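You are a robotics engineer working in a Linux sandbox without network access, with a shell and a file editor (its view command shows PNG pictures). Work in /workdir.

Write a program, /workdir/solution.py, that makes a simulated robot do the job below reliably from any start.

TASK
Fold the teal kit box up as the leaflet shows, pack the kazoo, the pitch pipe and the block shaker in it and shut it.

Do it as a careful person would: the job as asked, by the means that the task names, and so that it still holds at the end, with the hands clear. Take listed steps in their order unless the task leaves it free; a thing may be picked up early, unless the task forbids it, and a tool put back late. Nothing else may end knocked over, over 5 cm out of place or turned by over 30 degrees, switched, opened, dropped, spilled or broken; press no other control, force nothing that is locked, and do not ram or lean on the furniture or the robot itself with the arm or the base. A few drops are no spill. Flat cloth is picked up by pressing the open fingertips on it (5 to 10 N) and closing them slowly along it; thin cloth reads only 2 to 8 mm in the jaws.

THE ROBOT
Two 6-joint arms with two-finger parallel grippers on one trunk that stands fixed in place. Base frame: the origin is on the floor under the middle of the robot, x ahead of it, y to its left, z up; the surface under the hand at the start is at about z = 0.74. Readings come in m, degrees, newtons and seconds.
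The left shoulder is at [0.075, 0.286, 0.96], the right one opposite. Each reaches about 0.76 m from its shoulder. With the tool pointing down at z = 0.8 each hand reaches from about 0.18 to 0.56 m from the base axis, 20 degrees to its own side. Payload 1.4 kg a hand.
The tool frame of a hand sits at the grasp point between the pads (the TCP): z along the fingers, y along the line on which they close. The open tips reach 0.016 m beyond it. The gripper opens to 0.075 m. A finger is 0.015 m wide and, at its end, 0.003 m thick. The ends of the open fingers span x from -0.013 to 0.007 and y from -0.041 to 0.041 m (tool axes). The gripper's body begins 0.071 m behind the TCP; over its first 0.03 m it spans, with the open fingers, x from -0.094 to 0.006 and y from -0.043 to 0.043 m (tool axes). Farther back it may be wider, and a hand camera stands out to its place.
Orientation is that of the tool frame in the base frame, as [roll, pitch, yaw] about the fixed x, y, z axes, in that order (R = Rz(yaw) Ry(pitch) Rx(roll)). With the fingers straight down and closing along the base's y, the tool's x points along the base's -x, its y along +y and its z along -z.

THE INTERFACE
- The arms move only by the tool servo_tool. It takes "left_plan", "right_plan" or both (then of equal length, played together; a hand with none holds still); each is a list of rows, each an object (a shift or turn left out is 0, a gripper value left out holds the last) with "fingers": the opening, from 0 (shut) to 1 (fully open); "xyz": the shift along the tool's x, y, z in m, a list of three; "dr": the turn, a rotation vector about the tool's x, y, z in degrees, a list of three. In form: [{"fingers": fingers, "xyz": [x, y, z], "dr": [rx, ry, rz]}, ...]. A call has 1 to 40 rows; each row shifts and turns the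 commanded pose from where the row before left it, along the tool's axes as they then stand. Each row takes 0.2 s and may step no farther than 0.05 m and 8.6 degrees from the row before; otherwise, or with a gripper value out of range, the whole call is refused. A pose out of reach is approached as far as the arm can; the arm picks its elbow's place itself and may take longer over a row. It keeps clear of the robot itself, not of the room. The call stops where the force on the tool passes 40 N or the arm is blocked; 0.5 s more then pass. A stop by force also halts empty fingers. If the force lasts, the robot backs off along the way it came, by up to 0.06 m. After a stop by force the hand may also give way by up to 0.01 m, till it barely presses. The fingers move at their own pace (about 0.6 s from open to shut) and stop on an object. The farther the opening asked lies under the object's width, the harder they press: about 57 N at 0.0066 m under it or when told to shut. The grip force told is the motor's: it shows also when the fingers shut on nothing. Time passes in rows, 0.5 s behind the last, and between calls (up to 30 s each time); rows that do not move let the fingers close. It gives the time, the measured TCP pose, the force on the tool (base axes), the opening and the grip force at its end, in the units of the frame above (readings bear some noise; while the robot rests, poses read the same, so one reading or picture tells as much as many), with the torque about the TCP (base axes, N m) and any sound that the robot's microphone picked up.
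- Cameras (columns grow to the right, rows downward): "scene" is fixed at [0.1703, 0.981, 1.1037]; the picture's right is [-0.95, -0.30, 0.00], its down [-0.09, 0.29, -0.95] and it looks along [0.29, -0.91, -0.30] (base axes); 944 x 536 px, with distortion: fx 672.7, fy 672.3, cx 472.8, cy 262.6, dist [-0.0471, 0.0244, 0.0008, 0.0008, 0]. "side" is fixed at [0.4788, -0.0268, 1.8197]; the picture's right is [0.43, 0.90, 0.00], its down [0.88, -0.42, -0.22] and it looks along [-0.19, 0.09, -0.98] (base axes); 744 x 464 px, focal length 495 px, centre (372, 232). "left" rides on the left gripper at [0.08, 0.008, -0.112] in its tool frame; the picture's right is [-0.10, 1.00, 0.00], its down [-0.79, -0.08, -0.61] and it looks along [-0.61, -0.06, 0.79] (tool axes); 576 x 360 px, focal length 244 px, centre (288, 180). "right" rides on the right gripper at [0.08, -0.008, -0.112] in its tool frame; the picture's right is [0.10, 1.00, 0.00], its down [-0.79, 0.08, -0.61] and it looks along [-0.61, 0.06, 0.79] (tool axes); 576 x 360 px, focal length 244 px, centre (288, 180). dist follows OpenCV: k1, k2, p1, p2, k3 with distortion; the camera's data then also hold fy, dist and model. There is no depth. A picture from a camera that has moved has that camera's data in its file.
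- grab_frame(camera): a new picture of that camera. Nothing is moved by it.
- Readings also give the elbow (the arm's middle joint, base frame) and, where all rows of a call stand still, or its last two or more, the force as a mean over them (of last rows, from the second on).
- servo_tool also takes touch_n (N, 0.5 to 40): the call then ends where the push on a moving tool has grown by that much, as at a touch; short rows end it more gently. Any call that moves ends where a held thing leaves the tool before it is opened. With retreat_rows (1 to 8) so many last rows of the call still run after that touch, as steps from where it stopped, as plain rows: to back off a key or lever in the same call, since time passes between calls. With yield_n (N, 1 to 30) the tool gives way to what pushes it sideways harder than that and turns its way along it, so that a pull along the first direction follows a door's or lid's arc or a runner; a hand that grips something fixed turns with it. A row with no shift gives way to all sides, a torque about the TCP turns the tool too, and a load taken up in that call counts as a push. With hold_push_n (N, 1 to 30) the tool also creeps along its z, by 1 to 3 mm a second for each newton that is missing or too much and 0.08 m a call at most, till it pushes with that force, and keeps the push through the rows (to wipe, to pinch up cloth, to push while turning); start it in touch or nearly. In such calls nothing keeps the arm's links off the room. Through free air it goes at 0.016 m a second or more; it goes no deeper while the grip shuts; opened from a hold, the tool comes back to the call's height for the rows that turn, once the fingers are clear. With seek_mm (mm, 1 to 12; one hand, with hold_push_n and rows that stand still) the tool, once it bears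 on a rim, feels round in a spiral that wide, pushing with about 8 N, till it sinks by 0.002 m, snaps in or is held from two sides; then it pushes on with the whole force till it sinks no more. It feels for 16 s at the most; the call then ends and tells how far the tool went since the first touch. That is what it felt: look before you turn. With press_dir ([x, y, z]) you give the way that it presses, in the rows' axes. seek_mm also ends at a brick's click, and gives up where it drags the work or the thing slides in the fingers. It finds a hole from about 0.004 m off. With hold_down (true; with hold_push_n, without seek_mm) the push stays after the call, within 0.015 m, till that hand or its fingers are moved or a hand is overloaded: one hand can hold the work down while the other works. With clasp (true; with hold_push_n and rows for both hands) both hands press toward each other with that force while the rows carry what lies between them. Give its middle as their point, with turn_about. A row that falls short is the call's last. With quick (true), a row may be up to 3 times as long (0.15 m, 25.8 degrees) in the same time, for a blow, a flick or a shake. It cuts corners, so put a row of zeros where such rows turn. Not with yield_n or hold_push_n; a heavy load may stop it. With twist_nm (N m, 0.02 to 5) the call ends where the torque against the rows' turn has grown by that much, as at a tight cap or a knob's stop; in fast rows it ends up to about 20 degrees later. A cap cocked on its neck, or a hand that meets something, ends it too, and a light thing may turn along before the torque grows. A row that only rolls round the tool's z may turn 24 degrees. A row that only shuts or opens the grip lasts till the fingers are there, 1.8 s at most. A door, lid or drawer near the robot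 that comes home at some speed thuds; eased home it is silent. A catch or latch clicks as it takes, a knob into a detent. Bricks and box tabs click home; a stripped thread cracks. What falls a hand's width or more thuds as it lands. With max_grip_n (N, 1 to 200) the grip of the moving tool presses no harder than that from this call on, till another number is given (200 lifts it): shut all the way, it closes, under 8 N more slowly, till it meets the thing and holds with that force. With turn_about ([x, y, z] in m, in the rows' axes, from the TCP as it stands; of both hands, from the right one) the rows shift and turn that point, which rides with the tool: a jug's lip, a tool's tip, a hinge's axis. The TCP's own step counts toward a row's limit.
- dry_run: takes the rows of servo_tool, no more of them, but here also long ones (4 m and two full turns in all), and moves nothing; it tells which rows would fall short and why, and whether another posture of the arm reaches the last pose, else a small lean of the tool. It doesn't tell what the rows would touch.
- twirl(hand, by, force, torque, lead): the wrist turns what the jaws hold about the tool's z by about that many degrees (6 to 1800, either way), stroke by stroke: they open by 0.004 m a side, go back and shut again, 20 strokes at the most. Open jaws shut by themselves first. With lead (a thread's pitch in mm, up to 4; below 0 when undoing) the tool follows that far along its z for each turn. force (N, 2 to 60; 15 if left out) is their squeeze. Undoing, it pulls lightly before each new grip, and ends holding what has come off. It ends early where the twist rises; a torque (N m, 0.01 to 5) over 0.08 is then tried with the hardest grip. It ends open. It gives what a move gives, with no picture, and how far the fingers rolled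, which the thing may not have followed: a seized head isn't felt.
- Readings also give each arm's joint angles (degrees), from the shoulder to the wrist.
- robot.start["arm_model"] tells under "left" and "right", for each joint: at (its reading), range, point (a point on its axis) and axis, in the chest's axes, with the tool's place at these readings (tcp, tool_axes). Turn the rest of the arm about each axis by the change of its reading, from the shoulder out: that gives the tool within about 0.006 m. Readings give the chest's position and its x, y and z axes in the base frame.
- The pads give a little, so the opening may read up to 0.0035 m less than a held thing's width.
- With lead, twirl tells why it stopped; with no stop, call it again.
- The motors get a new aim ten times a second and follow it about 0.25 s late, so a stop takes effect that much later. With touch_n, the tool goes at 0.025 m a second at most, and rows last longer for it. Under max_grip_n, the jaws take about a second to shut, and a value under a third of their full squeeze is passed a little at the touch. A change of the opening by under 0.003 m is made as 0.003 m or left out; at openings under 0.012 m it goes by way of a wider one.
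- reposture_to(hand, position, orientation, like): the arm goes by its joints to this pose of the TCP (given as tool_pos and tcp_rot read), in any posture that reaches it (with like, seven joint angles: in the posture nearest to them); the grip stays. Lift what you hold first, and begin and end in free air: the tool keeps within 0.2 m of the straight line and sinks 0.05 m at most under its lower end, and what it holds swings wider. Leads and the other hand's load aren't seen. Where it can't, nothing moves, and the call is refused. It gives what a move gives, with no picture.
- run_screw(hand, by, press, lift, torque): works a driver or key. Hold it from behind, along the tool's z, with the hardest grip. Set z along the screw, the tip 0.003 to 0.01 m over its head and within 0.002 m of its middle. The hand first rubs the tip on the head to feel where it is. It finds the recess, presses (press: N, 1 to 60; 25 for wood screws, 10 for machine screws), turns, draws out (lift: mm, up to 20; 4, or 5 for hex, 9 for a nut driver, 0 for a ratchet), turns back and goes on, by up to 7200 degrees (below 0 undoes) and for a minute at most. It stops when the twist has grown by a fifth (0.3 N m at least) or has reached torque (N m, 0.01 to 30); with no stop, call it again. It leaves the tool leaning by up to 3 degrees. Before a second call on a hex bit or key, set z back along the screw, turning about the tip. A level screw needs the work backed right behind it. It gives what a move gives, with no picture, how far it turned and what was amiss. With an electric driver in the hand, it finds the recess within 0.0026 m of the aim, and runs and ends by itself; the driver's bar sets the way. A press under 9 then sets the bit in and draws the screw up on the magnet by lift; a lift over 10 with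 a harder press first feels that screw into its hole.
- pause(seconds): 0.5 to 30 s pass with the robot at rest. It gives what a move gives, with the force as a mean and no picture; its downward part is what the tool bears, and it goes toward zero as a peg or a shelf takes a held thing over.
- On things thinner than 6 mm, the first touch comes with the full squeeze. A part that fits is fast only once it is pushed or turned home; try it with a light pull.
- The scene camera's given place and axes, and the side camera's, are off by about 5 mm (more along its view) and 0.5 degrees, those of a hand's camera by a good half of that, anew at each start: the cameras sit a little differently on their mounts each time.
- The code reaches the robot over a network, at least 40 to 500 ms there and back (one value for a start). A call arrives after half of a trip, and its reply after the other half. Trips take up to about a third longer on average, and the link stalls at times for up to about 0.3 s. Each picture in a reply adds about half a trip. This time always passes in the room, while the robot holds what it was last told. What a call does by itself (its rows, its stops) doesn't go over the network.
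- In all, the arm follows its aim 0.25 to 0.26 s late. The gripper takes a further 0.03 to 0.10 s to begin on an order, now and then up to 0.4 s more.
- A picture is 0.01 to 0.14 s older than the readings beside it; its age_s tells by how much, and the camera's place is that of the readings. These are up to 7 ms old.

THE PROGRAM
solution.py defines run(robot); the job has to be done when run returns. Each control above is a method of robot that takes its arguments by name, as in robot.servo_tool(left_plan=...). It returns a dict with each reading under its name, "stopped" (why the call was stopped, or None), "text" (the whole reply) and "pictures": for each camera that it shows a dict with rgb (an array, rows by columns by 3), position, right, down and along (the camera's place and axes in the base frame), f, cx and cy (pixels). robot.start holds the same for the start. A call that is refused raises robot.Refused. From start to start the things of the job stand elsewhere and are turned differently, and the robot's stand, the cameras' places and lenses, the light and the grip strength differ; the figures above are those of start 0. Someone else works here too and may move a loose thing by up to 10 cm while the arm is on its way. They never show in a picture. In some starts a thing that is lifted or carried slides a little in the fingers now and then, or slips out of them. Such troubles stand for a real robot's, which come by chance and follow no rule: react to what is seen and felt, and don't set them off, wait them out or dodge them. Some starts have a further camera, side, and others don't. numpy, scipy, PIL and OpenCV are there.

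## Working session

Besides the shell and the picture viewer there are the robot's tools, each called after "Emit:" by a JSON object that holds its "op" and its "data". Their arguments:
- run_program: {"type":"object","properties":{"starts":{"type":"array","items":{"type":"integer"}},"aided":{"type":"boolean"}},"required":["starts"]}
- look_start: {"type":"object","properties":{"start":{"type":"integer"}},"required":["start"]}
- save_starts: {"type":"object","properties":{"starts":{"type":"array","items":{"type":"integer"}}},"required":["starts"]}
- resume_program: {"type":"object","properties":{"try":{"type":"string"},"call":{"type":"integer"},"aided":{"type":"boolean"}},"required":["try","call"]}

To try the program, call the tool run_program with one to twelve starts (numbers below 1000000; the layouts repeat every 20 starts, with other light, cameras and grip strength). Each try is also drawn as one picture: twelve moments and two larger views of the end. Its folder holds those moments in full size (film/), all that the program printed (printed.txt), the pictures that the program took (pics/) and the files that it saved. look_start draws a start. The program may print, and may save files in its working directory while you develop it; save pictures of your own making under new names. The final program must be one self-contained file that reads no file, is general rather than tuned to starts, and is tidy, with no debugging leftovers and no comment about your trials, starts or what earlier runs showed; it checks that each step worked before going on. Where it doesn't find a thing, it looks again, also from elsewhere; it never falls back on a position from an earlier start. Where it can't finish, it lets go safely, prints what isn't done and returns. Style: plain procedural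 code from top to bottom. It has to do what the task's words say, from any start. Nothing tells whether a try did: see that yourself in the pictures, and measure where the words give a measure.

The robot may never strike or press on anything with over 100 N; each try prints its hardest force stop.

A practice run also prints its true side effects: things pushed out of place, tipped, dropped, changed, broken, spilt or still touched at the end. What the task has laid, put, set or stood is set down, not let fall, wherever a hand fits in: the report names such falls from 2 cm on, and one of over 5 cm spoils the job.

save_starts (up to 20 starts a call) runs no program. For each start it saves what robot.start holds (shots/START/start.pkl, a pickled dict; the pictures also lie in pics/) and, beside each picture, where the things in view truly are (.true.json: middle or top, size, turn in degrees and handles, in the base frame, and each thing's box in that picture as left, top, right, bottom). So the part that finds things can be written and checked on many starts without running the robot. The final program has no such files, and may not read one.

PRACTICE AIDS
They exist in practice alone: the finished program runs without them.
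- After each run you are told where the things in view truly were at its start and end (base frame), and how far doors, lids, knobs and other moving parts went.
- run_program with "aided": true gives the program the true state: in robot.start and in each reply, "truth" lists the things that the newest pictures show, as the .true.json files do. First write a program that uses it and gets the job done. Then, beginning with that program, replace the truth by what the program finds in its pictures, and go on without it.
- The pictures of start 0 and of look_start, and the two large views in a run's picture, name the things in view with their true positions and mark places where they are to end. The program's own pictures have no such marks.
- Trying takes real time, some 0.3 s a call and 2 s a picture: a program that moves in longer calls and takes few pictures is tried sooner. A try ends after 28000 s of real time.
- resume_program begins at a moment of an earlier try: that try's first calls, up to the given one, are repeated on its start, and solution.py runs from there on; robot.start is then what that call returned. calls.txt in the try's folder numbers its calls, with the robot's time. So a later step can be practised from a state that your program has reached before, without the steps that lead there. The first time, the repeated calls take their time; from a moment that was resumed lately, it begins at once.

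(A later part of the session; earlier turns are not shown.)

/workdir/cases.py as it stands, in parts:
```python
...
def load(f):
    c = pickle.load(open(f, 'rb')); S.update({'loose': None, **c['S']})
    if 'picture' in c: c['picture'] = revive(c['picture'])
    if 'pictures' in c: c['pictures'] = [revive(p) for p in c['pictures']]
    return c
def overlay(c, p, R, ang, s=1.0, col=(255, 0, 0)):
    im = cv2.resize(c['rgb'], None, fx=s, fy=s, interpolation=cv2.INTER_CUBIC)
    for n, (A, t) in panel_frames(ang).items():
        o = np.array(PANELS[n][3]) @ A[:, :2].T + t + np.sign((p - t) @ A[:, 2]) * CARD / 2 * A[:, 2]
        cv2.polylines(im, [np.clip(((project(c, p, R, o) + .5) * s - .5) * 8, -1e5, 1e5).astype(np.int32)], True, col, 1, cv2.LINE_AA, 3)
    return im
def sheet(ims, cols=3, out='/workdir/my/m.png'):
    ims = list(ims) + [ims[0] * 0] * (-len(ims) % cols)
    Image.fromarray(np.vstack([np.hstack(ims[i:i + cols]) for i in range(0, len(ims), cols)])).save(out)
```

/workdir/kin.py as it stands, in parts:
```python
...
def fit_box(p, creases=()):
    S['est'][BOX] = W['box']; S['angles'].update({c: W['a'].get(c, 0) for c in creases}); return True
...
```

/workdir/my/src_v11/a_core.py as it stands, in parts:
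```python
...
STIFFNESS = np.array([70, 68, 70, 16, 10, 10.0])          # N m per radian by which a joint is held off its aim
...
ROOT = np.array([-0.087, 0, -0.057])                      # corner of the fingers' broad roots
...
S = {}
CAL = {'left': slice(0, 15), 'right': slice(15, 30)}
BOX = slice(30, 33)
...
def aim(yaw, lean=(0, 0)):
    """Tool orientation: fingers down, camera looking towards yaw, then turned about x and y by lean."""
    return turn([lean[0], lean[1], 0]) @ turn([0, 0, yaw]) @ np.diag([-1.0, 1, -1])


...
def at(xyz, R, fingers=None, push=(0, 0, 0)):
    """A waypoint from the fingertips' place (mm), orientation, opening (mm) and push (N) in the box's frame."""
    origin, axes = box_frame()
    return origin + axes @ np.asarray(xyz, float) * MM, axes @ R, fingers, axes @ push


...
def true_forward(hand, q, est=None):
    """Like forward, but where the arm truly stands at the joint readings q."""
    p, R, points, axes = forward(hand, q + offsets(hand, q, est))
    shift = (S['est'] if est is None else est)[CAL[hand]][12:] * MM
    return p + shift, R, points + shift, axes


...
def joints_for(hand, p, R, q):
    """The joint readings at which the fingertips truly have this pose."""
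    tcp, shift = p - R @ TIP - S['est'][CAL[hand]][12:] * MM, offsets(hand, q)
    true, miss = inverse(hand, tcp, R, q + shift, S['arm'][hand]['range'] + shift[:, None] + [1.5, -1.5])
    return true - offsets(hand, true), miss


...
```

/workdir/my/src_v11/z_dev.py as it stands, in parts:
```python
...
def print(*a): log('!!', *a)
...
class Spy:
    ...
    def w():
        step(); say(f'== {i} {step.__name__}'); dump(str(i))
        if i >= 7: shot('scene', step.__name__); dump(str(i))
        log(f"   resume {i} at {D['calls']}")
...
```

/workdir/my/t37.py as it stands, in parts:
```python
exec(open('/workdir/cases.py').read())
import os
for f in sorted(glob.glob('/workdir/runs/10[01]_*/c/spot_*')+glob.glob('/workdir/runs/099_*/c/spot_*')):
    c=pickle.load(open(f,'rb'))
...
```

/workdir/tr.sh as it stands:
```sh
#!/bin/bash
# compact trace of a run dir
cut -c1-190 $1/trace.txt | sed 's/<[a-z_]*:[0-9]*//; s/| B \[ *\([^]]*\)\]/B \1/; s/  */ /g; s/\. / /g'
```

```bash
cd /workdir && cat t2.sh; ./t2.sh 101_start22 303 346 | cut -c1-200; echo; ./t2.sh 101_start41 699 790 | cut -c1-220
```

```text
#!/bin/bash
# t2.sh DIR FROMCALL [TO]
./tr.sh runs/$1 | awk -v a=$2 -v b=${3:-9999} '$1>=a && $1<=b' | sed 's/stopped in row.*left the tool.*/SLIP/; s/ [0-9]*s / /' | cut -c1-140
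grep -E "ERR|TEXT.*reach" runs/$1/log.txt | cut -c1-260
304 roll_inner_wall:1194 | B 355 40 -2 | r[ -50.4 -168.7 58.7] g55.9/0 F[-2 -0 3.] 
305 roll_inner_wall:1195 | FW80 nFE86 WT4 IW51 fFE89 B 355 40 -2 | r[-49.7 -95.8 50.8] g71.0/0 F[ 0 -3 2.] 
306 insist:277 | FW86 nFE88 WT6 IW68 B 355 40 -2 | r[-50.1 -82 42.4] g64.0/1 F[-2 -2 3.] 
307 insist:277 | nS77 FW91 nFE97 WT8 IW79 fFE90 B 355 40 -2 | r[-50.4 -73.6 36 ] g56.2/2 F[-1 -1 5.] 
308 insist:277 | nS79 WT10 IW84 fFE93 B 355 40 -2 | r[-51 -72.1 33.4] g52.5/2 F[-1 -5 9.] 
309 insist:277 | nS80 FW92 nFE99 WT11 IW88 fFE114 B 355 40 -2 | r[-51 -68.7 35 ] g42.5/2 F[ 0 -5 10.] 
310 insist:277 | nS83 FW90 nFE91 WT15 IW112 fFE90 B 355 40 -2 | r[-50.6 -70.4 26.7] g32.2/2 F[-2 -3 10.] 
311 insist:277 | nS85 FW89 nFE90 WT31 IW117 B 355 40 -2 | r[-50.1 -74 22.5] g22.6/12 F[-2 -2 8.] 
312 insist:277 | nS87 FW90 WT44 IW121 B 356 40 -2 | r[-49.3 -77.6 21.2] g15.2/3 F[-0 0 0.] SLIP
313 insist:277 | B 356 40 -2 | l[80.4 40.6 9.8] g2.2/34 F[ 1 1 10.] 
314 insist:277 | B 356 40 -2 | r[-49 -77.7 20.3] g15.2/3 F[-1 -1 4.] 
315 insist:277 | IW122 B 356 40 -2 | r[-50.1 -80.2 19.8] g15.2/2 F[-4 -1 3.] 
316 insist:277 | B 356 40 -2 | r[-50.6 -80.1 18.4] g15.2/2 F[-1 -1 6.] 
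317 insist:277 | WT45 B 356 40 -2 | r[-52.6 -80.4 14 ] g15.2/2 F[-1 1 9.] 
318 insist:277 | B 356 40 -2 | r[-52.8 -80.3 13.2] g15.2/2 F[-0 1 14.] 
319 close_on:331 | WT52 IW124 B 356 40 -2 | r[-53.3 -81.8 12.4] g10.4/19 F[ 1 3 14.] 
320 close_on:331 | WT57 IW122 B 356 40 -2 | r[-53.2 -82.8 11.8] g8.5/28 F[ 0 2 14.] 
321 close_on:331 | nS88 WT58 IW121 B 356 40 -2 | r[-53.2 -82.8 11.8] g8.5/28 F[ 1 2 13.] 
322 insist:277 | WT56 IW119 B 356 40 -2 | r[-52.2 -82.1 15 ] g12.6/0 F[0 0 2.] 
323 insist:277 | WT69 IW108 B 356 40 -2 | r[-51.4 -81.4 3.8] g12.2/2 F[-0 1 17.] 
324 close_on:331 | FW90 WT70 B 356 40 -2 | r[-51.3 -81.7 3.8] g10.7/26 F[ 3 3 16.] 
325 close_on:331 | B 356 40 -2 | r[-51.3 -81.7 3.8] g10.4/27 F[ 1 5 18.] 
326 insist:277 | WT66 IW109 B 356 40 -2 | r[-50 -81.8 7.1] g13.7/0 F[-1 -1 2.] 
327 insist:277 | B 356 40 -2 | r[-52.2 -80 -1.7] g14.4/4 F[ 7 1 18.] 
328 close_on:331 | B 356 40 -2 | r[-51.8 -79.7 -1.4] g13.7/16 F[ 6 2 17.] 
329 close_on:331 | B 356 40 -2 | r[-52 -79.9 -1.5] g13.7/16 F[ 5 2 19.] 
330 insist:277 | FW90 WT62 IW108 B 356 40 -2 | r[-51.4 -78.4 -0.7] g17.8/0 F[ 4 -0 18.] 
331 insist:277 | B 356 40 -2 | r[-52.7 -79.2 -1.5] g17.8/0 F[ 5 0 20.] 
332 close_on:331 | FW90 WT65 IW110 B 355 40 -2 | r[-52.4 -80 -2 ] g14.1/16 F[ 6 2 19.] 
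333 close_on:331 | B 355 40 -2 | r[-52.5 -80 -2 ] g14.1/16 F[ 4 2 20.] 
334 insist:277 | FW90 WT63 IW107 B 355 40 -2 | r[-52.4 -78.8 -1.4] g17.8/0 F[ 4 1 20.] 
335 insist:277 | B 355 40 -2 | r[-51.7 -77.9 -1.3] g17.8/0 F[ 4 -1 21.] 
336 close_on:331 | FW90 WT66 IW108 B 355 40 -2 | r[-52.3 -79.5 -1.6] g14.1/16 F[ 4 2 20.] 
337 close_on:331 | B 355 39 -2 | r[-52.1 -79.5 -1.6] g14.1/16 F[ 3 0 22.] 
338 insist:277 | FW91 nFE91 WT64 IW105 B 355 40 -2 | r[-52.1 -77.8 -1.3] g17.8/0 F[ 4 0 21.] 
339 insist:277 | B 355 40 -2 | r[-52.1 -77.8 -1.3] g17.8/0 F[ 3 1 20.] 
340 close_on:331 | FW90 nFE90 WT68 IW107 B 355 40 -2 | r[-52.8 -80.2 -2.1] g14.1/17 F[ 3 1 20.] 
341 close_on:331 | B 355 40 -2 | r[-52.9 -80.1 -2.1] g14.1/16 F[ 4 2 21.] 
342 insist:277 | FW91 nFE91 WT65 IW104 B 355 40 -2 | r[-51.9 -77.5 -1.2] g17.8/0 F[ 3 -1 20.] 
343 insist:277 | B 355 40 -2 | r[-51.9 -77.4 -1.2] g17.8/0 F[ 2 -1 21.] 
344 close_on:331 | FW89 nFE90 WT68 IW106 B 355 40 -2 | r[-52 -79.3 -1.5] g14.4/17 F[ 5 1 21.] 
345 close_on:331 | B 355 40 -2 | r[-52.3 -79.4 -1.6] g14.1/16 F[ 4 2 21.] 
346 insist:277 | FW91 nFE91 WT66 IW103 fFE91 B 355 40 -2 | r[-51.8 -77.5 -1.2] g17.8/0 F[ 3 -1 20.] 
   TEXT right hand out of reach, approached as far as the arm can: row 1 (row 1: the arm can't take that pose from this posture; short by 0.0 m and 5.0 degrees)
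   TEXT right hand out of reach, approached as far as the arm can: row 1 (row 1: the arm can't take that pose from this posture; short by 0.0 m and 7.0 degrees)
   TEXT right hand out of reach, approached as far as the arm can: row 1 (row 1: the arm can't take that pose from this posture; short by 0.0 m and 4.0 degrees)
   TEXT right hand out of reach, approached as far as the arm can: row 1 (row 1: the arm can't take that pose from this posture; short by 0.0 m and 5.0 degrees)
   TEXT right hand out of reach, approached as far as the arm can: row 1 (row 1: the arm can't take that pose from this posture; short by 0.0 m and 5.0 degrees)
   TEXT right hand out of reach, approached as far as the arm can: row 1 (row 1: the arm can't take that pose from this posture; short by 0.0 m and 6.0 degrees)

699 travel:248 | B 374 47 -2 | r[ -0.1 -79.5 123 ] g0.0/40 F[-0 0 0.] 
700 hold_down:406 | B 374 47 -2 | r[ -0.5 -79.4 57.4] g0.0/39 F[-0 0 2.] 
701 hold_down:408 | B 374 47 -2 | r[ 1.1 -79.4 44 ] g0.0/39 F[ 0 1 14.] 
702 travel:248 | FW90 nFE91 B 374 47 -2 | l[-11.8 298.1 187.9] g0.0/11 F[-3 -2 -1.] 
703 bring_lid_over:1564 | B 374 47 -2 | l[ -0 224.1 94.1] g0.0/11 F[ 3 1 -1.] 
704 bring_lid_over:1565 | BW91 fBE91 L27 B 374 47 -2 | l[-0.7 58.8 89.9] g0.0/10 F[-0 4 1.] 
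705 bring_lid_over:1565 | L53 B 374 47 -2 | l[-0.9 41.3 76.1] g0.0/10 F[-4 4 1.] 
706 bring_lid_over:1567 | FW90 L55 nFE90 B 374 47 -2 | l[ 0.1 62.6 67.8] g74.9/0 F[ 0 -0 2.] 
707 bring_lid_over:1568 | L53 B 374 47 -2 | l[-0 59.9 60.8] g74.9/0 F[1 0 2.] 
708 bring_lid_over:1570 | B 374 46 -2 | r[ -0.2 -134.4 88.5] g0.0/40 F[ 3 1 -2.] 
709 insist:277 | L59 B 373 44 -1 | l[-1.1 54.9 58.6] g71.9/0 F[-0 2 -1.] 
710 tuck_flap_in:1595 | B 373 44 -1 | r[ -0.8 -58.2 151.7] g0.0/40 F[-3 -2 -1.] 
711 tuck_flap_in:1597 | fBE90 L70 B 373 44 -2 | r[ 0.4 -85.5 93.6] g0.0/40 F[1 1 2.] 
712 tuck_flap_in:1598 | BW86 nBE89 fBE89 L81 LF71 B 373 53 -2 | l[-2.2 57.4 54.8] g72.0/1 F[-1 3 -1.] | r[ -2.3 -71.8 74.8] g0.0/40 F[-2 -5 
713 tuck_flap_in:1600 | L82 B 373 54 -2 | r[ -2.7 -72.1 67.9] g0.0/40 F[ 1 -7 10.] 
714 insist:277 | B 375 58 -1 | l[-2.9 60.9 52.1] g71.5/0 F[-4 7 5.] 
715 tuck_flap_in:1602 | BW90 nBE90 fBE90 L81 LF54 B 373 55 -2 | r[ -0.3 -128 106.6] g0.0/40 F[ 0 1 -2.] 
716 press_lid:1580 | B 373 55 -2 | r[ -0.5 -74.3 108.1] g14.0/0 F[-1 -1 -1.] 
717 insist:277 | L85 LF46 B 373 55 -2 | r[ -0.3 -72.4 58.4] g14.0/0 F[0 0 2.] 
718 insist:277 | L86 LF35 B 373 55 -2 | r[ -0.2 -73.2 54.2] g14.0/0 F[-0 -1 4.] 
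719 tuck_flap_in:1604 | B 373 55 -2 
720 insist:277 | B 373 55 -2 | r[ -0.5 -72.9 54.6] g14.0/0 F[-1 -2 2.] 
721 insist:277 | L81 LF41 B 373 55 -2 | r[ -0.9 -74.1 118.2] g14.0/0 F[ 2 1 -1.] 
722 insist:277 | L82 B 373 54 -2 | l[-2.2 55.7 48.2] g74.9/0 F[0 0 2.] 
723 insist:277 | B 373 54 -2 | l[-2.2 55.7 48.2] g74.9/0 F[ 0 -1 2.] 
724 insist:277 | BW84 fBE89 L69 LF43 B 373 54 -2 | l[ -0.5 56.2 129.9] g74.9/0 F[-0 -0 -2.] 
725 travel:248 | LF44 B 373 54 -2 | l[-67.6 367.4 240.9] g0.0/38 F[3 1 2.] 
726 tuck_flap_in:1613 | B 373 54 -2 
727 travel:248 | LF47 B 372 68 -2 | r[ 0.9 -135.7 150.1] g75.0/0 F[ 3 2 -1.] 
729 travel:248 | B 372 68 -2 | r[ -11.6 -135.9 107.8] g75.0/0 F[-2 -1 0.] 
731 travel:248 | L51 B 372 68 -2 | r[ 0.2 -80.8 120.5] g0.0/43 F[-2 -0 1.] 
732 hold_down:406 | nBE88 B 372 68 -2 | r[ 0.5 -80.3 57 ] g0.0/43 F[-2 0 2.] 
733 hold_down:408 | BW50 FW91 B 372 68 -2 | r[ 0.7 -80.8 46.4] g0.0/42 F[-1 -1 17.] 
734 travel:248 | B 372 68 -2 | l[-12.2 281 189 ] g0.0/39 F[-5 -2 -2.] 
735 bring_lid_over:1564 | B 372 68 -2 | l[ -0.3 144.8 49.7] g0.0/38 F[ 4 3 -2.] 
736 bring_lid_over:1565 | BW83 L67 nW91 B 372 68 -2 | l[-0.2 31.9 79.5] g0.0/39 F[-4 0 1.] 
737 bring_lid_over:1567 | B 372 68 -2 | l[ 0.2 62.8 66.2] g75.0/0 F[-1 -0 1.] 
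738 bring_lid_over:1568 | L66 B 372 68 -2 | l[ 0.1 60.9 59.9] g75.0/0 F[ 2 -1 2.] 
739 bring_lid_over:1570 | FW89 B 372 68 -2 | r[ 0.7 -134.5 89.4] g0.0/43 F[ 3 1 -1.] 
740 insist:277 | BW85 nBE89 L69 B 372 67 -2 | l[-0.9 55.7 57.4] g72.0/0 F[-0 2 -2.] 
741 tuck_flap_in:1595 | B 372 66 -2 | r[ -0.7 -58.8 151.1] g0.0/43 F[-1 -2 0.] 
742 tuck_flap_in:1597 | L74 LF48 B 372 66 -2 | r[ 0.8 -87.6 92.4] g0.0/43 F[-0 0 3.] 
743 tuck_flap_in:1598 | BW86 L82 LF69 B 372 70 -2 | l[-0.8 56 55.3] g72.2/1 F[-0 3 -0.] | r[ -0.8 -71.5 76.1] g0.0/43 F[-3 -5 2.] 
744 tuck_flap_in:1600 | BW87 L89 LF39 B 372 71 -2 | r[ -1.6 -72.6 57 ] g0.0/43 F[ 0 -4 4.] 
745 insist:277 | LF37 B 372 72 -2 | l[-1.8 55.8 45.8] g72.1/1 F[-1 2 0.] 
746 tuck_flap_in:1602 | BW88 L86 LF42 B 372 72 -2 | r[ 1 -128.5 107.2] g0.0/43 F[ 2 1 -2.] 
747 press_lid:1580 | B 372 72 -2 | r[ 0.5 -74.2 109.2] g14.0/0 F[-4 -4 -1.] 
748 insist:277 | BW89 B 372 72 -2 | r[ 0.7 -73 58.1] g14.0/0 F[0 0 2.] 
749 insist:277 | BW90 nBE90 LF33 B 372 72 -2 | r[ 0.4 -74.5 54 ] g14.0/0 F[-2 -3 3.] 
750 tuck_flap_in:1604 | B 372 72 -2 
751 insist:277 | B 372 72 -2 | r[ 0.2 -74 54.6] g14.0/0 F[-2 -2 3.] 
752 insist:277 | L84 LF41 B 372 72 -2 | r[ 0.3 -74.6 118.1] g14.0/0 F[-4 -3 -1.] 
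753 insist:277 | B 372 72 -2 | l[-1.7 55.4 45.9] g75.0/0 F[ 1 -1 -0.] 
754 insist:277 | B 372 72 -2 | l[-1.9 55.3 45.8] g75.0/0 F[ 0 -0 0.] 
755 insist:277 | BW84 L68 LF42 B 372 71 -2 | l[ -0.2 55.7 131.1] g75.0/0 F[-1 -1 -2.] 
756 travel:248 | LF43 B 372 71 -2 | l[-65.2 348.6 243.3] g0.0/38 F[2 1 0.] 
757 tuck_flap_in:1613 | B 372 71 -2 
758 travel:248 | LF47 B 371 86 -2 | r[ 1.2 -135.1 151.2] g74.8/0 F[2 2 0.] 
761 travel:248 | B 371 86 -2 | r[ -10.8 -137.6 107.9] g74.8/0 F[-2 -1 0.] 
763 travel:248 | L53 B 371 86 -2 | r[ -0.7 -81.2 118.8] g0.0/43 F[-3 -2 0.] 
764 hold_down:406 | nBE88 B 371 86 -2 | r[ 1 -79.1 58 ] g0.0/43 F[1 0 2.] 
765 hold_down:408 | FW90 B 371 86 -2 | r[ 1.6 -79.3 45.1] g0.0/43 F[-0 -0 15.] 
766 travel:248 | B 371 86 -2 | l[-14.8 261.4 190 ] g0.0/39 F[-4 -1 -2.] 
767 bring_lid_over:1564 | BW50 B 371 86 -2 | l[ -0.1 145 51.1] g0.0/38 F[ 3 1 -2.] 
768 bring_lid_over:1565 | BW83 L66 B 371 86 -2 | l[-0.5 32.4 80.4] g0.0/38 F[0 1 0.] 
769 bring_lid_over:1567 | B 371 86 -2 | l[ 0.9 64.3 66.5] g75.0/0 F[ 1 -0 0.] 
770 bring_lid_over:1568 | B 371 86 -2 | l[-1 61.6 59.2] g75.0/0 F[-2 -0 2.] 
771 bring_lid_over:1570 | FW89 B 371 85 -2 | r[ -0.1 -135.5 89.7] g0.0/43 F[ 4 1 -2.] 
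772 insist:277 | BW84 nBE89 L69 B 371 85 -2 | l[-1.7 56.2 59 ] g72.0/0 F[ 1 1 -1.] 
773 tuck_flap_in:1595 | B 370 84 -2 | r[ -1.6 -57.3 152.2] g0.0/43 F[-5 -4 -0.] 
774 tuck_flap_in:1597 | BW85 L74 LF50 B 370 84 -2 | r[ 0.4 -86.1 94.4] g0.0/43 F[-0 1 3.] 
775 tuck_flap_in:1598 | L78 LF87 B 371 86 -2 | l[-1.3 54.6 56.9] g72.1/1 F[-1 2 -2.] | r[ -2.3 -72.6 76.7] g0.0/43 F[-3 -4 1.] 
776 tuck_flap_in:1600 | BW86 L85 LF95 B 371 87 -2 | r[ -3 -72.8 52.4] g0.0/43 F[ 1 -5 1.] 
777 insist:277 | L86 LF90 B 371 91 -2 | l[-2 55.9 47.5] g72.0/0 F[-5 4 3.] 
778 tuck_flap_in:1602 | B 370 88 -2 | r[ -0.7 -128 108.6] g0.0/43 F[-3 0 -2.] 
779 press_lid:1580 | B 370 88 -2 | r[ -0.8 -73.1 110.1] g14.0/0 F[-6 -5 -1.] 
780 insist:277 | L89 LF89 B 370 88 -2 | r[ -1.7 -72.8 56 ] g14.0/0 F[ 0 -0 2.] 
781 insist:277 | BW87 L92 LF87 B 370 88 -2 | r[ -1.7 -74.7 47.3] g14.0/0 F[1 0 3.] 
782 tuck_flap_in:1604 | B 370 88 -2 
783 insist:277 | B 370 88 -2 | r[ -2.4 -74.6 47.8] g14.0/0 F[-1 -2 1.] 
784 insist:277 | B 370 87 -2 | r[ -0.2 -73.5 119.5] g14.0/0 F[-1 -0 -1.] 
785 insist:277 | B 370 87 -2 | l[-3.4 54 46.2] g75.0/0 F[-2 -1 1.] 
786 insist:277 | B 370 87 -2 | l[-3.4 54 46.2] g75.0/0 F[-2 -0 1.] 
787 insist:277 | B 370 87 -2 | l[ -2.4 54.7 131.3] g75.0/0 F[-0 -1 -2.] 
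788 travel:248 | B 370 87 -2 | l[-70.8 328.6 242.6] g0.0/38 F[ 1 -1 0.] 
789 tuck_flap_in:1613 | B 370 87 -2 
790 travel:248 | B 370 87 -2 | r[ -0.6 -135.3 152.2] g74.5/0 F[4 3 0.] 
```

```bash
cd /workdir && cat > my/t41.py <<'E'
exec(open('/workdir/cases.py').read())
ims=[]
for f in ['101_start41/c/fit_728*','101_start41/c/fit_759*','101_start22/c/fit_757*','101_start22/c/fit_760*']:
    c=load(sorted(glob.glob('/workdir/runs/'+f))[0]); p=c['picture']; ok=fit_box(p,c['creases']); P,R=S['fit'][:2]
    a={**S['angles'],**c['angles']}
    q=dict(p); q['rgb']=(255*(p['rgb']/255.)**0.6).astype(np.uint8)
    ims.append(overlay(q,P,R,a))
    ims.append(np.repeat(((p['teal']+1)*127).astype(np.uint8)[...,None],3,2))
sheet(ims,2)
E
python3 my/t41.py; grep -c 'out of reach' runs/101_*/log.txt runs/099_*/log.txt | tr '\n' ' '; grep -h '== 6' runs/101_*/log.txt runs/099_*/log.txt | sed 's/.*box//' | tr '\n' ' '; cat kin.py | head -60
```

```text
runs/101_start20/log.txt:0 runs/101_start22/log.txt:6 runs/101_start25/log.txt:0 runs/101_start28/log.txt:0 runs/101_start30/log.txt:0 runs/101_start32/log.txt:0 runs/101_start36/log.txt:0 runs/101_start37/log.txt:0 runs/101_start38/log.txt:0 runs/101_start41/log.txt:0 runs/101_start43/log.txt:0 runs/101_start55/log.txt:0 runs/099_start1/log.txt:0 runs/099_start11/log.txt:0 runs/099_start13/log.txt:0 runs/099_start14/log.txt:1 runs/099_start15/log.txt:0 runs/099_start24/log.txt:0 runs/099_start25/log.txt:1 runs/099_start26/log.txt:0 runs/099_start29/log.txt:0 runs/099_start3/log.txt:0 runs/099_start39/log.txt:0 runs/099_start7/log.txt:0  [357.  39.  -2.]  [355.  40.  -2.]  [360.  55.   0.]  [356.  43.  -2.]  [356.  50.  -3.]  [357.  41.  -1.]  [347.  50.  -2.]  [357.  52.  -2.]  [355.  51.  -3.]  [356.  53.  -1.]  [358.  57.   0.]  [355.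  53.  -1.]  [357.  41.  -2.]  [355.  50.  -3.]  [355.  47.  -2.]  [353.  49.  -1.]  [358.  51.  -2.]  [355.  47.  -4.]  [357.  55.   0.]  [357.  52.  -1.]  [355.  54.  -3.]  [354.  52.  -2.]  [358.  51.  -4.]  [354.  50.  -2.] # kinematic dry run of the whole job on the 20 layouts with perfect sensing
import pickle, sys, glob, json, traceback, numpy as np
exec(''.join(open(f).read() for f in sorted(glob.glob('/workdir/src/[a-y]*.py'))))
def things(k):
    T = {}
    for f in glob.glob(f'/workdir/shots/{k}/pics/*.true.json'):
        d = json.load(open(f))
        for t in (d if isinstance(d, list) else d['things']): T[t['name']] = t
    return T
W = {}
class Kin:
    class Refused(Exception): pass
    def __init__(s, k): s.start = pickle.load(open(f'/workdir/shots/{k}/start.pkl', 'rb')); s.r = dict(s.start, stopped=None, text='', time=0); s.calls = 0
    def dry_run(s, **k): W['dry'] = W.get('dry', 0) + 1; return {'text': ''}
    def pause(s, seconds): s.r['time'] += seconds; s.calls += 1; return s.r
    def servo_tool(s, max_grip_n=None, **plans):
        s.calls += 1; r = dict(s.r)
        for key, rows in plans.items():
            h = key[:-5]; p = np.array(r[h + '_tool_pos']); R = Rotation.from_euler('xyz', r[h + '_tcp_rot'], degrees=True).as_matrix()
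            for row in rows:
                if np.linalg.norm(row.get('xyz', 0)) > 0.05 or np.linalg.norm(row.get('dr', 0)) > 8.6: raise s.Refused(str(row))
                p = p + R @ row.get('xyz', [0, 0, 0]); R = R @ turn(row.get('dr', [0, 0, 0]))
                if 'fingers' in row: r[h + '_finger_gap'] = row['fingers'] * 0.075
            r[h + '_tool_pos'] = p; r[h + '_tcp_rot'] = Rotation.from_matrix(R).as_euler('xyz', degrees=True); r[h + '_joint angles'] = np.insert(S['hand'][h]['q'], 2, 0)
            W['minr'] = min(W.get('minr', 9), p[0])
        r['time'] += 0.2 * len(rows) + 0.9; s.r = r; return r
FRICTION_LAG = FRICTION_LAG * 0; STIFFNESS = STIFFNESS * 100
def grab(hand): return None
def learn_mount(p): return True
def prepared(p, h=None): return p
def find_box(p): return True
def fit_box(p, creases=()):
    S['est'][BOX] = W['box']; S['angles'].update({c: W['a'].get(c, 0) for c in creases}); return True
def free_table_beyond(p):
    o, A = box_frame(); return (o / MM + RIM @ A.T)[:, 0].max() + W['gap']
def bare_table(p, c, half, step): return np.ones((2 * half // step + 1,) * 2, np.float32)
def spot_item(name, p, centre, half, step):
    v = S['items'].get(name); v = W['items'][name] if v is None else v
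    return v if np.abs(v[:2] - centre).max() < half else None
def after(name, fn):
    f = globals()[name]
    def g(*a): r = f(*a); fn(*a); return r
    globals()[name] = g
def bump(c): W['a'][c] = {0: 30, 30: 76 if c != 'lid flap' else 65}.get(W['a'].get(c, 0), 92)
after('pinch', lambda n, *a: bump(n))
after('sweep_ear', lambda n, p: W['a'].update({n: 92 if W['a'].get(n) else 80}))
after('slide_once', lambda g, s: (W.update(box=g.copy()), W['ev'].append(f'slide{g[:2].round()}')))
after('roll_inner_wall', lambda: S.update(clicks=2))
after('tuck_flap_in', lambda z: W['a'].update({'back wall': 88, 'lid': 92}))
def camera_in_box(p): return 0, 0
def best_cover(p, a, b, cr, c): return {k: W['a'].get(k, 0) for k in cr}
after('set_aside', lambda n: W['items'].update({n: S['items'][n]}) or W['ev'].append(f"aside {n[:4]}{S['items'][n].round()}"))
after('hover_over', lambda n: W.update(w=ITEMS[n][1]))
def close_on(hand, n):
    if n == 25: W['a']['back wall'] = 40
    g = W['w'] if n == 18 else 2.5; send({hand: [{'fingers': g / 75}]}); return g
_tipped = tipped
def tipped(h, w):
    Q = _tipped(h, w); a = turn_of(Q)[1]
    if abs(a) > 1: W['ev'].append(f'tip{a:.0f}')
```

View /workdir/my/m.png

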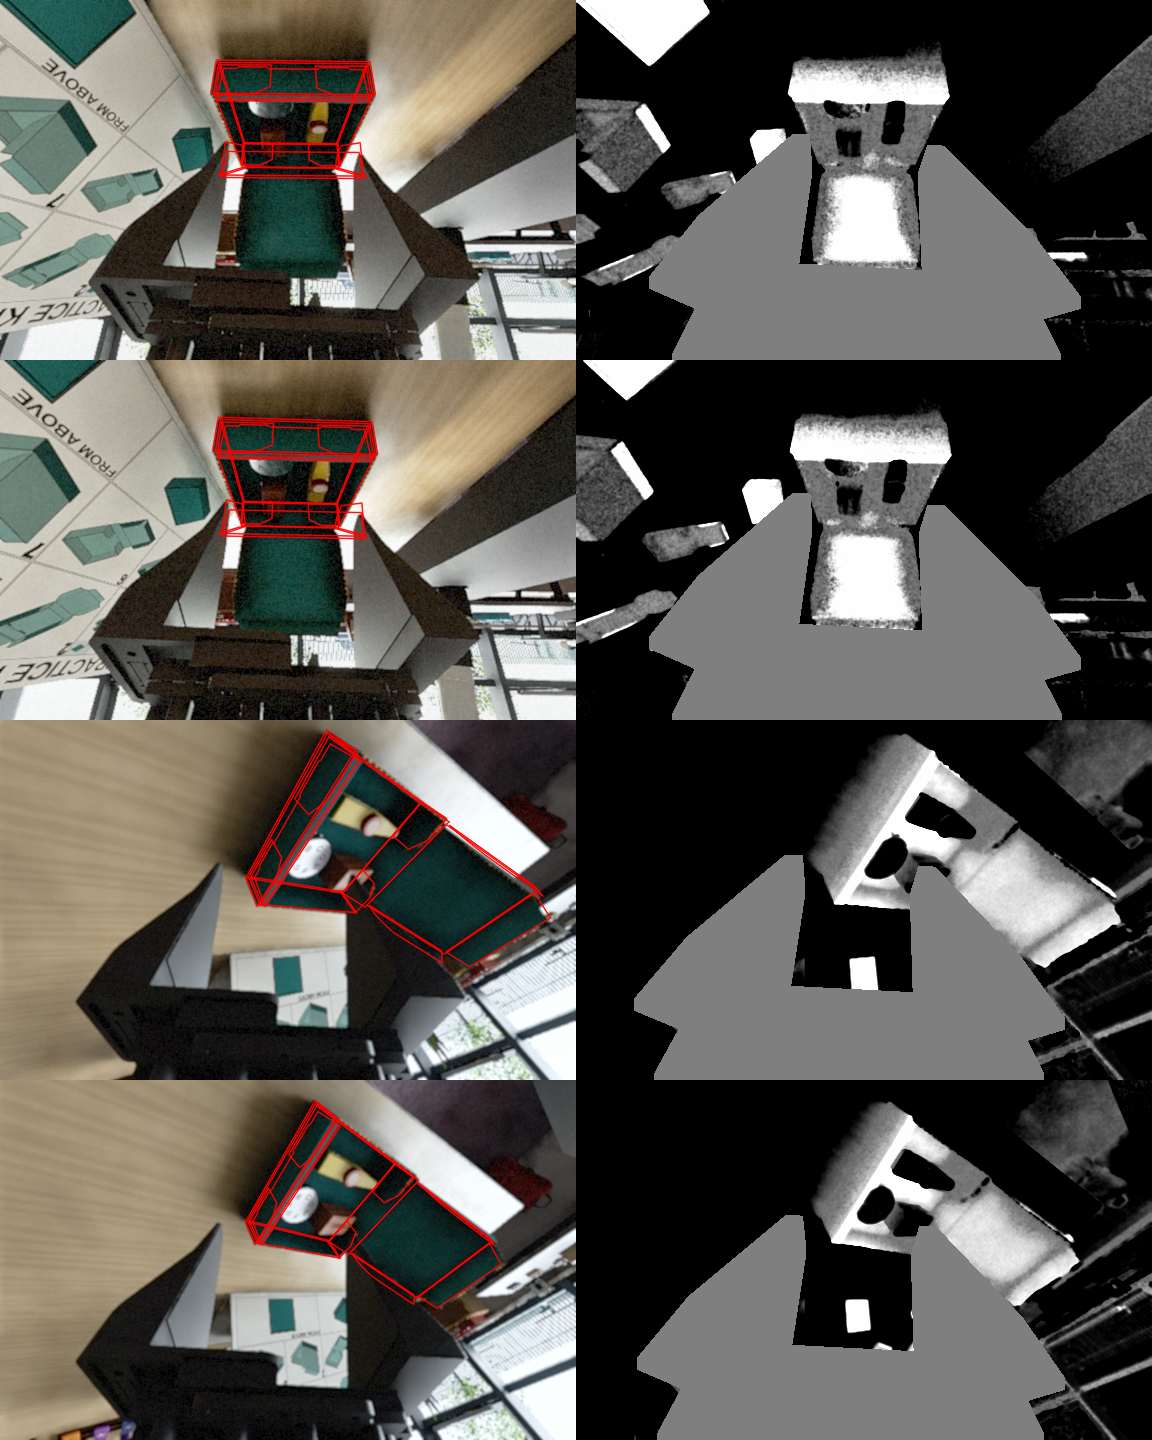

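```bash
cd /workdir && cat > my/t22.py <<'E'
exec(open('/workdir/cases.py').read())
def aimed(box,tilt=22,push=20,x=-50):
    S['est'][BOX]=box; h='right'
    p,R,_,f=at((x,-82,14),aim(0,(0,tilt)),None,(0,0,-push))
    q,miss=joints_for(h,p,R,S['hand'][h]['q'])
    P,Q,points,axes=true_forward(h,q)
    give=np.degrees(np.cross(axes,P+Q@ROOT-points)@f/STIFFNESS)
    return q,give,miss
for d in sorted(glob.glob('/workdir/runs/101_*')+glob.glob('/workdir/runs/099_*')):
    s,_=pickle.load(open(d+'/st_6.pkl','rb')); S.update(s); b=S['est'][BOX].copy()
    q,g,m=aimed(b); print(d[-8:],b.round(),q.round(),g.round(),round(m*1000,1),S['est'][CAL['right']][:6].round(1))
print(S['arm']['right']['range'])
s,_=pickle.load(open('/workdir/runs/101_start22/st_6.pkl','rb')); S.update(s)
for b in [(355,40,-2),(355,55,-2),(355,70,-2),(355,90,-2),(370,55,-2),(340,55,-2),(355,55,3)]:
    q,g,m=aimed(np.array(b,float)); print(b,q.round(),(q+g).round(),round(m*1000,1))
E
python3 my/t22.py; ./t2.sh 101_start20 335 365; grep 'out of reach' runs/099_start14/log.txt -B3 | cut -c1-200
```

```text
9_start1 [357.  41.  -2.] [35. 57. 76. 66. 75. 35.] [ 0.  7.  3. -2.  0.  0.] 0.0 [ 0.2 -0.3 -0.3 -1.5  2.5 -0.8]
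_start11 [357.  50.  -2.] [36. 59. 72. 68. 74. 34.] [ 0.  7.  3. -2.  0.  0.] 0.0 [-0.1  0.3  0.5 -3.5  2.2  2.8]
_start13 [357.  48.  -2.] [36. 57. 77. 63. 74. 37.] [ 0.  7.  3. -2.  0.  0.] 0.0 [ 0.3 -0.3  0.2  0.4  2.3 -0.7]
_start14 [352.  47.  -0.] [40. 52. 85. 50. 77. 41.] [ 0.  7.  3. -2.  0. -0.] 0.0 [ 1.5 -0.5  0.1  9.1 -1.5 -0.7]
_start15 [359.  50.  -2.] [37. 59. 73. 66. 76. 37.] [ 0.  7.  3. -2.  0.  0.] 0.0 [-0.  -0.1 -0.4 -0.6 -0.1 -0.2]
_start24 [354.  47.  -4.] [38. 57. 77. 63. 75. 34.] [ 0.  7.  3. -2.  0.  0.] 0.0 [ 0.1 -0.8 -0.1  0.3  0.2  5.6]
_start25 [359.  58.   0.] [38. 59. 72. 66. 76. 36.] [ 0.  7.  3. -2.  0. -0.] 0.0 [-0.   1.   0.2 -0.6  0.9 -0.9]
_start26 [358.  53.  -1.] [38. 58. 74. 64. 76. 36.] [ 0.  7.  3. -2.  0. -0.] 0.0 [-0.3 -0.2  0.1  0.4  0.4  0.1]
_start29 [356.  53.  -2.] [37. 59. 72. 68. 77. 37.] [ 0.  7.  3. -2.  0.  0.] 0.0 [-0.6 -0.  -0.3 -2.2 -1.   0.1]
9_start3 [354.  51.  -2.] [36. 59. 72. 69. 74. 31.] [ 0.  7.  3. -2.  0.  0.] 0.0 [ 0.5  0.2 -0.9 -2.2  3.   4.7]
_start39 [355.  55.  -3.] [36. 59. 73. 68. 75. 41.] [ 0.  7.  3. -2.  0.  0.] 0.0 [ 0.1  0.1 -0.6 -2.4  1.6 -4.4]
9_start7 [355.  50.  -1.] [37. 58. 76. 64. 74. 34.] [ 0.  7.  3. -2.  0. -0.] 0.0 [ 0.5 -0.7 -0.3  0.4  2.1  2.6]
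_start20 [356.  41.  -1.] [36. 59. 72. 69. 77. 34.] [ 0.  7.  3. -2.  0.  0.] 0.0 [-0.1 -0.3 -1.1 -2.1 -0.1  0.5]
_start22 [355.  40.  -2.] [37. 54. 82. 58. 76. 35.] [ 0.  7.  3. -2.  0. -0.] 0.0 [ 0.2  0.3 -0.2  2.9  0.7  1.5]
_start25 [361.  59.   0.] [38. 60. 70. 66. 76. 36.] [ 0.  7.  3. -2.  0. -0.] 0.0 [-0.   1.3  0.1 -0.8  1.  -0.9]
_start28 [356.  41.  -2.] [37. 56. 78. 62. 76. 33.] [ 0.  7.  3. -2.  0. -0.] 0.0 [ 0.1 -0.8 -0.1  1.   0.9  2.9]
_start30 [357.  49.  -2.] [37. 57. 76. 63. 74. 35.] [ 0.  7.  3. -2.  0.  0.] 0.0 [ 0.4  0.  -0.   0.3  2.4  1.2]
_start32 [358.  41.  -1.] [36. 58. 74. 66. 78. 37.] [ 0.  7.  3. -2.  0. -0.] 0.0 [-0.3 -0.2 -0.3 -1.1 -0.5 -2.4]
_start36 [346.  50.  -2.] [38. 56. 78. 62. 77. 39.] [ 0.  7.  3. -2.  0. -0.] 0.0 [ 0.1 -0.   0.1 -0.3 -0.7 -1.1]
_start37 [358.  53.  -2.] [37. 60. 70. 69. 77. 38.] [ 0.  7.  3. -2.  0. -0.] 0.0 [-0.3 -0.  -0.2 -2.6 -0.6 -1.3]
_start38 [356.  51.  -2.] [37. 60. 71. 69. 76. 36.] [ 0.  7.  3. -2.  0. -0.] 0.0 [-0.   0.3 -0.3 -2.6  0.5  0.1]
_start41 [355.  53.  -1.] [36. 59. 73. 67. 74. 36.] [ 0.  7.  3. -2.  0. -0.] 0.0 [ 0.4 -0.3 -0.2 -1.7  2.3 -0.2]
_start43 [359.  56.  -0.] [36. 62. 67. 71. 74. 30.] [ 0.  7.  3. -2.  0.  0.] 0.0 [ 0.5  0.  -0.6 -2.3  2.9  4.5]
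_start55 [357.  53.  -1.] [37. 59. 72. 66. 77. 37.] [ 0.  7.  3. -2.  0. -0.] 0.0 [-0.1  0.3 -0.1 -1.  -0.3 -0.3]
[[-148.  173.]
 [ -88.  118.]
 [   2.  175.]
 [ -88.   88.]
 [   2.  178.]
 [-118.  118.]]
(355, 40, -2) [37. 54. 82. 58. 76. 36.] [37. 60. 85. 56. 76. 36.] 0.0
(355, 55, -2) [39. 55. 79. 59. 75. 37.] [39. 62. 82. 58. 75. 37.] 0.0
(355, 70, -2) [40. 57. 75. 61. 75. 39.] [40. 64. 78. 59. 75. 39.] 0.0
(355, 90, -2) [42. 60. 69. 63. 74. 41.] [42. 67. 72. 62. 74. 41.] 0.0
(370, 55, -2) [38. 58. 73. 62. 75. 36.] [38. 65. 77. 60. 76. 36.] 0.0
(340, 55, -2) [40. 53. 83. 56. 75. 39.] [40. 60. 87. 55. 75. 39.] 0.0
(355, 55, 3) [39. 57. 74. 63. 77. 32.] [39. 65. 78. 61. 77. 32.] 0.0
335 travel:248 | B 361 40 -1 | r[ -36.4 -459.9 236.6] g0.0/40 F[ 2 -0 -1.] 
336 travel:248 | B 361 40 -1 | l[-12.4 72.6 139 ] g74.9/0 F[-2 2 0.] 
338 travel:248 | B 361 40 -1 | l[98.4 37.6 85.3] g36.0/0 F[-3 -0 1.] 
339 hold_side:1159 | B 361 40 -1 | l[95 39.6 49 ] g36.0/0 F[ 0 -1 1.] 
340 hold_side:1161 | fS81 B 354 41 -2 | l[81.6 37.1 13.1] g7.9/0 F[ 3 -0 -1.] 
341 close_on:331 | fS90 B 357 39 -1 | l[80.4 36.7 13 ] g2.3/36 F[ 3 -0 -0.] 
342 close_on:331 | B 357 39 -1 | l[80.4 36.7 13 ] g2.3/35 F[ 2 0 -0.] 
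343 hold_side:1164 | B 357 39 -1 | l[80 39.1 11.7] g2.3/35 F[ 3 -2 11.] 
345 travel:248 | B 357 39 -1 | r[ -14.2 -165.7 114 ] g74.9/0 F[ 1 -0 2.] 
347 travel:248 | B 357 39 -1 | r[ -15.1 -158.6 66.8] g44.9/0 F[ 1 -0 1.] 
348 pull_front_wall:1140 | B 357 39 -1 | r[ -16.1 -146 29 ] g36.0/0 F[-1 -0 1.] 
349 pull_front_wall:1142 | B 357 39 -1 | r[ -16.4 -140.5 13.2] g30.0/0 F[ 1 -0 1.] 
350 close_on:331 | IW73 B 357 39 -1 | r[ -16.8 -141.1 10.5] g2.3/30 F[-1 -1 1.] 
351 close_on:331 | B 357 39 -1 | r[ -16.8 -141.1 10.5] g2.3/31 F[-1 -2 1.] 
352 pull_front_wall:1145 | nS76 nFE90 FW91 WT-2 IW1 fFE90 B 356 40 -2 | r[-18.8 -83.2 65.7] g2.3/30 F[-5 -7 -2.] 
353 pull_front_wall:1146 | B 356 40 -2 
354 pull_front_wall:1148 | nFE83 FW51 WT0 IW30 fFE87 B 357 39 -2 | r[ -13.6 -118.9 102.9] g45.5/0 F[-1 -1 -2.] 
356 travel:248 | B 357 39 -2 | r[ -15.1 -163.8 115.6] g74.9/0 F[ 0 1 -1.] 
358 roll_inner_wall:1194 | B 357 39 -2 | r[ -50.1 -168.2 58.3] g56.1/0 F[1 1 1.] 
359 roll_inner_wall:1195 | nFE86 FW79 WT3 IW49 fFE89 B 357 39 -2 | r[-48.8 -95.5 50.3] g70.9/0 F[-0 -2 4.] 
360 insist:277 | nFE88 FW85 WT6 IW68 B 357 39 -2 | r[-49.2 -81.6 41 ] g64.0/0 F[-2 -3 3.] 
361 insist:277 | nS77 nFE99 FW91 WT8 IW78 fFE90 B 357 39 -2 | r[-49.3 -71.8 34.7] g56.1/2 F[-3 -3 6.] 
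362 insist:277 | nS79 WT10 IW84 fFE94 B 357 39 -2 | r[-49.2 -70.5 31.9] g52.5/2 F[-2 -4 9.] 
363 insist:277 | nS80 nFE93 IW86 fFE101 B 357 40 -2 | r[-50.5 -64.7 37.6] g41.6/1 F[ 0 -1 2.] stopped in row 5 (right hand): the held thing 
364 insist:277 | nFE92 fFE97 B 357 40 -2 | l[81.9 41.1 11.4] g2.3/36 F[ 1 1 14.] 
365 insist:277 | nS81 nFE91 WT11 IW100 fFE92 B 357 40 -2 | r[-49.3 -68.5 28.7] g41.9/2 F[ 2 -1 6.] 
   TEXT stopped in row 5 (right hand): the held thing left the tool; the commanded pose is now the measured one
   TEXT stopped in row 1 (right hand): the held thing left the tool; the commanded pose is now the measured one
   SOUND heard: click, click
   TEXT right hand out of reach, approached as far as the arm can: row 1 (row 1: the arm can't take that pose from this posture; short by 0.0 m and 9.0 degrees)
```

```bash
cd /workdir && python3 - <<'E'
import glob,re
for d in sorted(glob.glob('runs/101_*')+glob.glob('runs/099_*')):
    L=open(d+'/trace.txt').read().splitlines()
    i=[k for k,l in enumerate(L) if 'click' in l][0]
    j=max(k for k in range(i) if 'roll_inner_wall' in L[k])
    out=[];prev=None
    for l in L[j:i+2]:
        if '| r[' not in l: continue
        m=re.search(r'r\[(.*?)\] g([\d.]+)/(\d+) F\[(.*?)\]',l); z=float(m[1].split()[2]); w=re.search(r'WT(\d+)',l)
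        tag='c' if 'close_on' in l else 'r' if 'roll_inner' in l else 'p'
        s=f"{tag}{'W'+w[1] if w else ''} z{z:.0f} g{m[2]} F{m[4].split()[2][:-1]}{'*' if 'click' in l else ''}"
        if tag=='c' and prev=='c': out[-1]=s
        else: out.append(s)
        prev=tag
    print(d[-7:],' | '.join(out[-7:]))
E
```

```text
_start1 pW47 z12 g14.8 F14 | c z11 g8.6 F13 | pW63 z11 g12.7 F14 | pW69 z10 g12.5 F17 | c z10 g8.8 F19 | pW80 z9 g13.0 F19* | p z13 g29.9 F2
start11 c z11 g8.5 F9 | pW59 z11 g12.5 F12 | pW61 z10 g12.6 F15 | c z10 g8.6 F15 | pW70 z9 g12.7 F14 | pW80 z8 g12.6 F17* | cW81 z8 g8.8 F17
start13 pW46 z12 g15.4 F15 | cW58 z11 g9.0 F14 | pW61 z11 g13.1 F14 | pW69 z9 g13.1 F19 | c z9 g9.0 F18 | pW81 z8 g13.1 F17* | p z13 g29.8 F3
start14 cW58 z7 g8.8 F11 | pW59 z7 g12.6 F11 | pW64 z6 g12.6 F13 | c z6 g8.8 F15 | pW70 z6 g12.9 F13 | pW80 z4 g12.9 F17* | cW81 z4 g9.1 F16
start15 pW47 z14 g14.4 F14 | c z13 g8.4 F14 | pW63 z12 g12.5 F14 | pW69 z12 g12.5 F19 | c z11 g9.1 F19 | pW82 z10 g12.9 F19* | p z14 g30.0 F3
start24 pW47 z14 g14.4 F14 | cW58 z13 g8.4 F14 | pW60 z13 g12.6 F15 | pW69 z11 g12.6 F18 | c z11 g8.7 F18 | pW80 z10 g12.9 F19* | p z14 g29.7 F3
start25 pW50 z13 g13.6 F14 | c z12 g8.4 F14 | pW64 z11 g12.4 F14 | pW69 z10 g12.4 F19 | c z10 g8.8 F19 | pW81 z9 g12.8 F18* | p z13 g30.0 F3
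start26 p z12 g14.8 F14 | cW58 z11 g8.6 F14 | pW59 z11 g12.7 F14 | pW68 z9 g12.7 F16 | c z9 g9.1 F17 | pW80 z8 g13.3 F18* | p z13 g29.9 F2
start29 pW49 z12 g14.3 F15 | cW58 z11 g8.8 F14 | pW63 z11 g12.6 F15 | pW69 z10 g12.6 F19 | c z10 g8.8 F18 | pW81 z9 g12.9 F20* | p z12 g29.7 F4
_start3 pW48 z12 g14.9 F15 | cW58 z11 g8.8 F14 | pW61 z11 g12.8 F14 | pW69 z11 g12.8 F19 | c z10 g8.8 F19 | pW81 z10 g13.0 F19* | p z13 g29.9 F3
start39 pW50 z13 g13.2 F14 | cW58 z12 g8.7 F14 | pW60 z12 g12.9 F14 | pW69 z11 g12.9 F18 | c z10 g9.0 F18 | pW81 z9 g13.2 F19* | p z13 g30.0 F3
_start7 pW48 z13 g14.7 F15 | cW58 z12 g8.7 F14 | pW60 z12 g12.6 F14 | pW69 z10 g12.6 F19 | c z10 g9.0 F17 | pW80 z9 g13.2 F19* | p z11 g30.0 F-1
start20 pW50 z15 g13.2 F15 | cW58 z14 g8.6 F15 | pW63 z14 g12.9 F14 | pW69 z13 g12.5 F20 | c z13 g8.9 F20 | pW81 z11 g12.9 F20* | pW81 z14 g30.0 F4
start22 p z12 g14.8 F4 | pW60 z12 g14.8 F7 | pW69 z10 g14.8 F12 | c z9 g8.9 F12 | pW71 z12 g12.9 F2 | pW81 z1 g12.9 F16* | c z1 g9.6 F15
start25 c z11 g8.4 F10 | pW60 z11 g12.4 F11 | pW64 z10 g12.8 F15 | c z10 g8.8 F15 | pW75 z9 g12.8 F13 | pW80 z8 g12.8 F18* | cW82 z8 g8.8 F18
start28 pW47 z14 g14.7 F14 | cW57 z13 g8.6 F14 | pW59 z12 g12.5 F14 | pW69 z11 g12.5 F19 | c z11 g8.8 F20 | pW80 z10 g13.0 F19* | p z14 g29.7 F3
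start30 p z13 g15.3 F13 | cW58 z12 g8.6 F13 | pW60 z12 g12.6 F14 | pW69 z10 g12.6 F18 | c z10 g8.8 F18 | pW80 z9 g13.0 F19* | p z12 g29.8 F2
start32 pW46 z12 g15.2 F14 | cW55 z12 g9.7 F14 | pW58 z11 g13.7 F14 | pW69 z10 g13.7 F18 | c z10 g8.6 F18 | pW80 z9 g12.9 F19* | p z12 g29.6 F3
start36 pW49 z12 g14.1 F12 | c z11 g8.6 F14 | pW59 z11 g12.6 F14 | pW69 z9 g12.6 F18 | c z9 g8.9 F19 | pW80 z8 g13.0 F18* | p z12 g29.8 F2
start37 pW48 z13 g14.3 F14 | c z12 g8.6 F14 | pW65 z12 g12.7 F15 | pW69 z10 g12.7 F20 | c z10 g8.9 F21 | pW80 z10 g13.0 F20* | p z13 g29.7 F2
start38 pW47 z13 g14.9 F15 | cW59 z12 g8.3 F14 | pW62 z12 g12.5 F14 | pW69 z11 g12.5 F19 | c z11 g8.9 F19 | pW82 z10 g12.9 F19* | p z13 g29.7 F3
start41 pW48 z12 g14.4 F15 | cW58 z11 g9.1 F13 | pW60 z11 g13.1 F14 | pW69 z9 g13.1 F19 | c z9 g9.0 F18 | pW81 z9 g13.1 F18* | p z12 g30.0 F2
start43 pW49 z13 g14.3 F15 | cW59 z11 g8.7 F14 | pW64 z11 g12.7 F14 | pW69 z11 g12.7 F20 | c z10 g9.0 F20 | pW80 z9 g13.0 F20* | p z13 g30.1 F3
start55 pW50 z12 g13.6 F14 | cW58 z11 g9.2 F15 | pW62 z10 g13.1 F15 | pW69 z8 g13.1 F19 | c z8 g9.0 F19 | pW81 z8 g13.1 F20* | p z11 g29.9 F3
```

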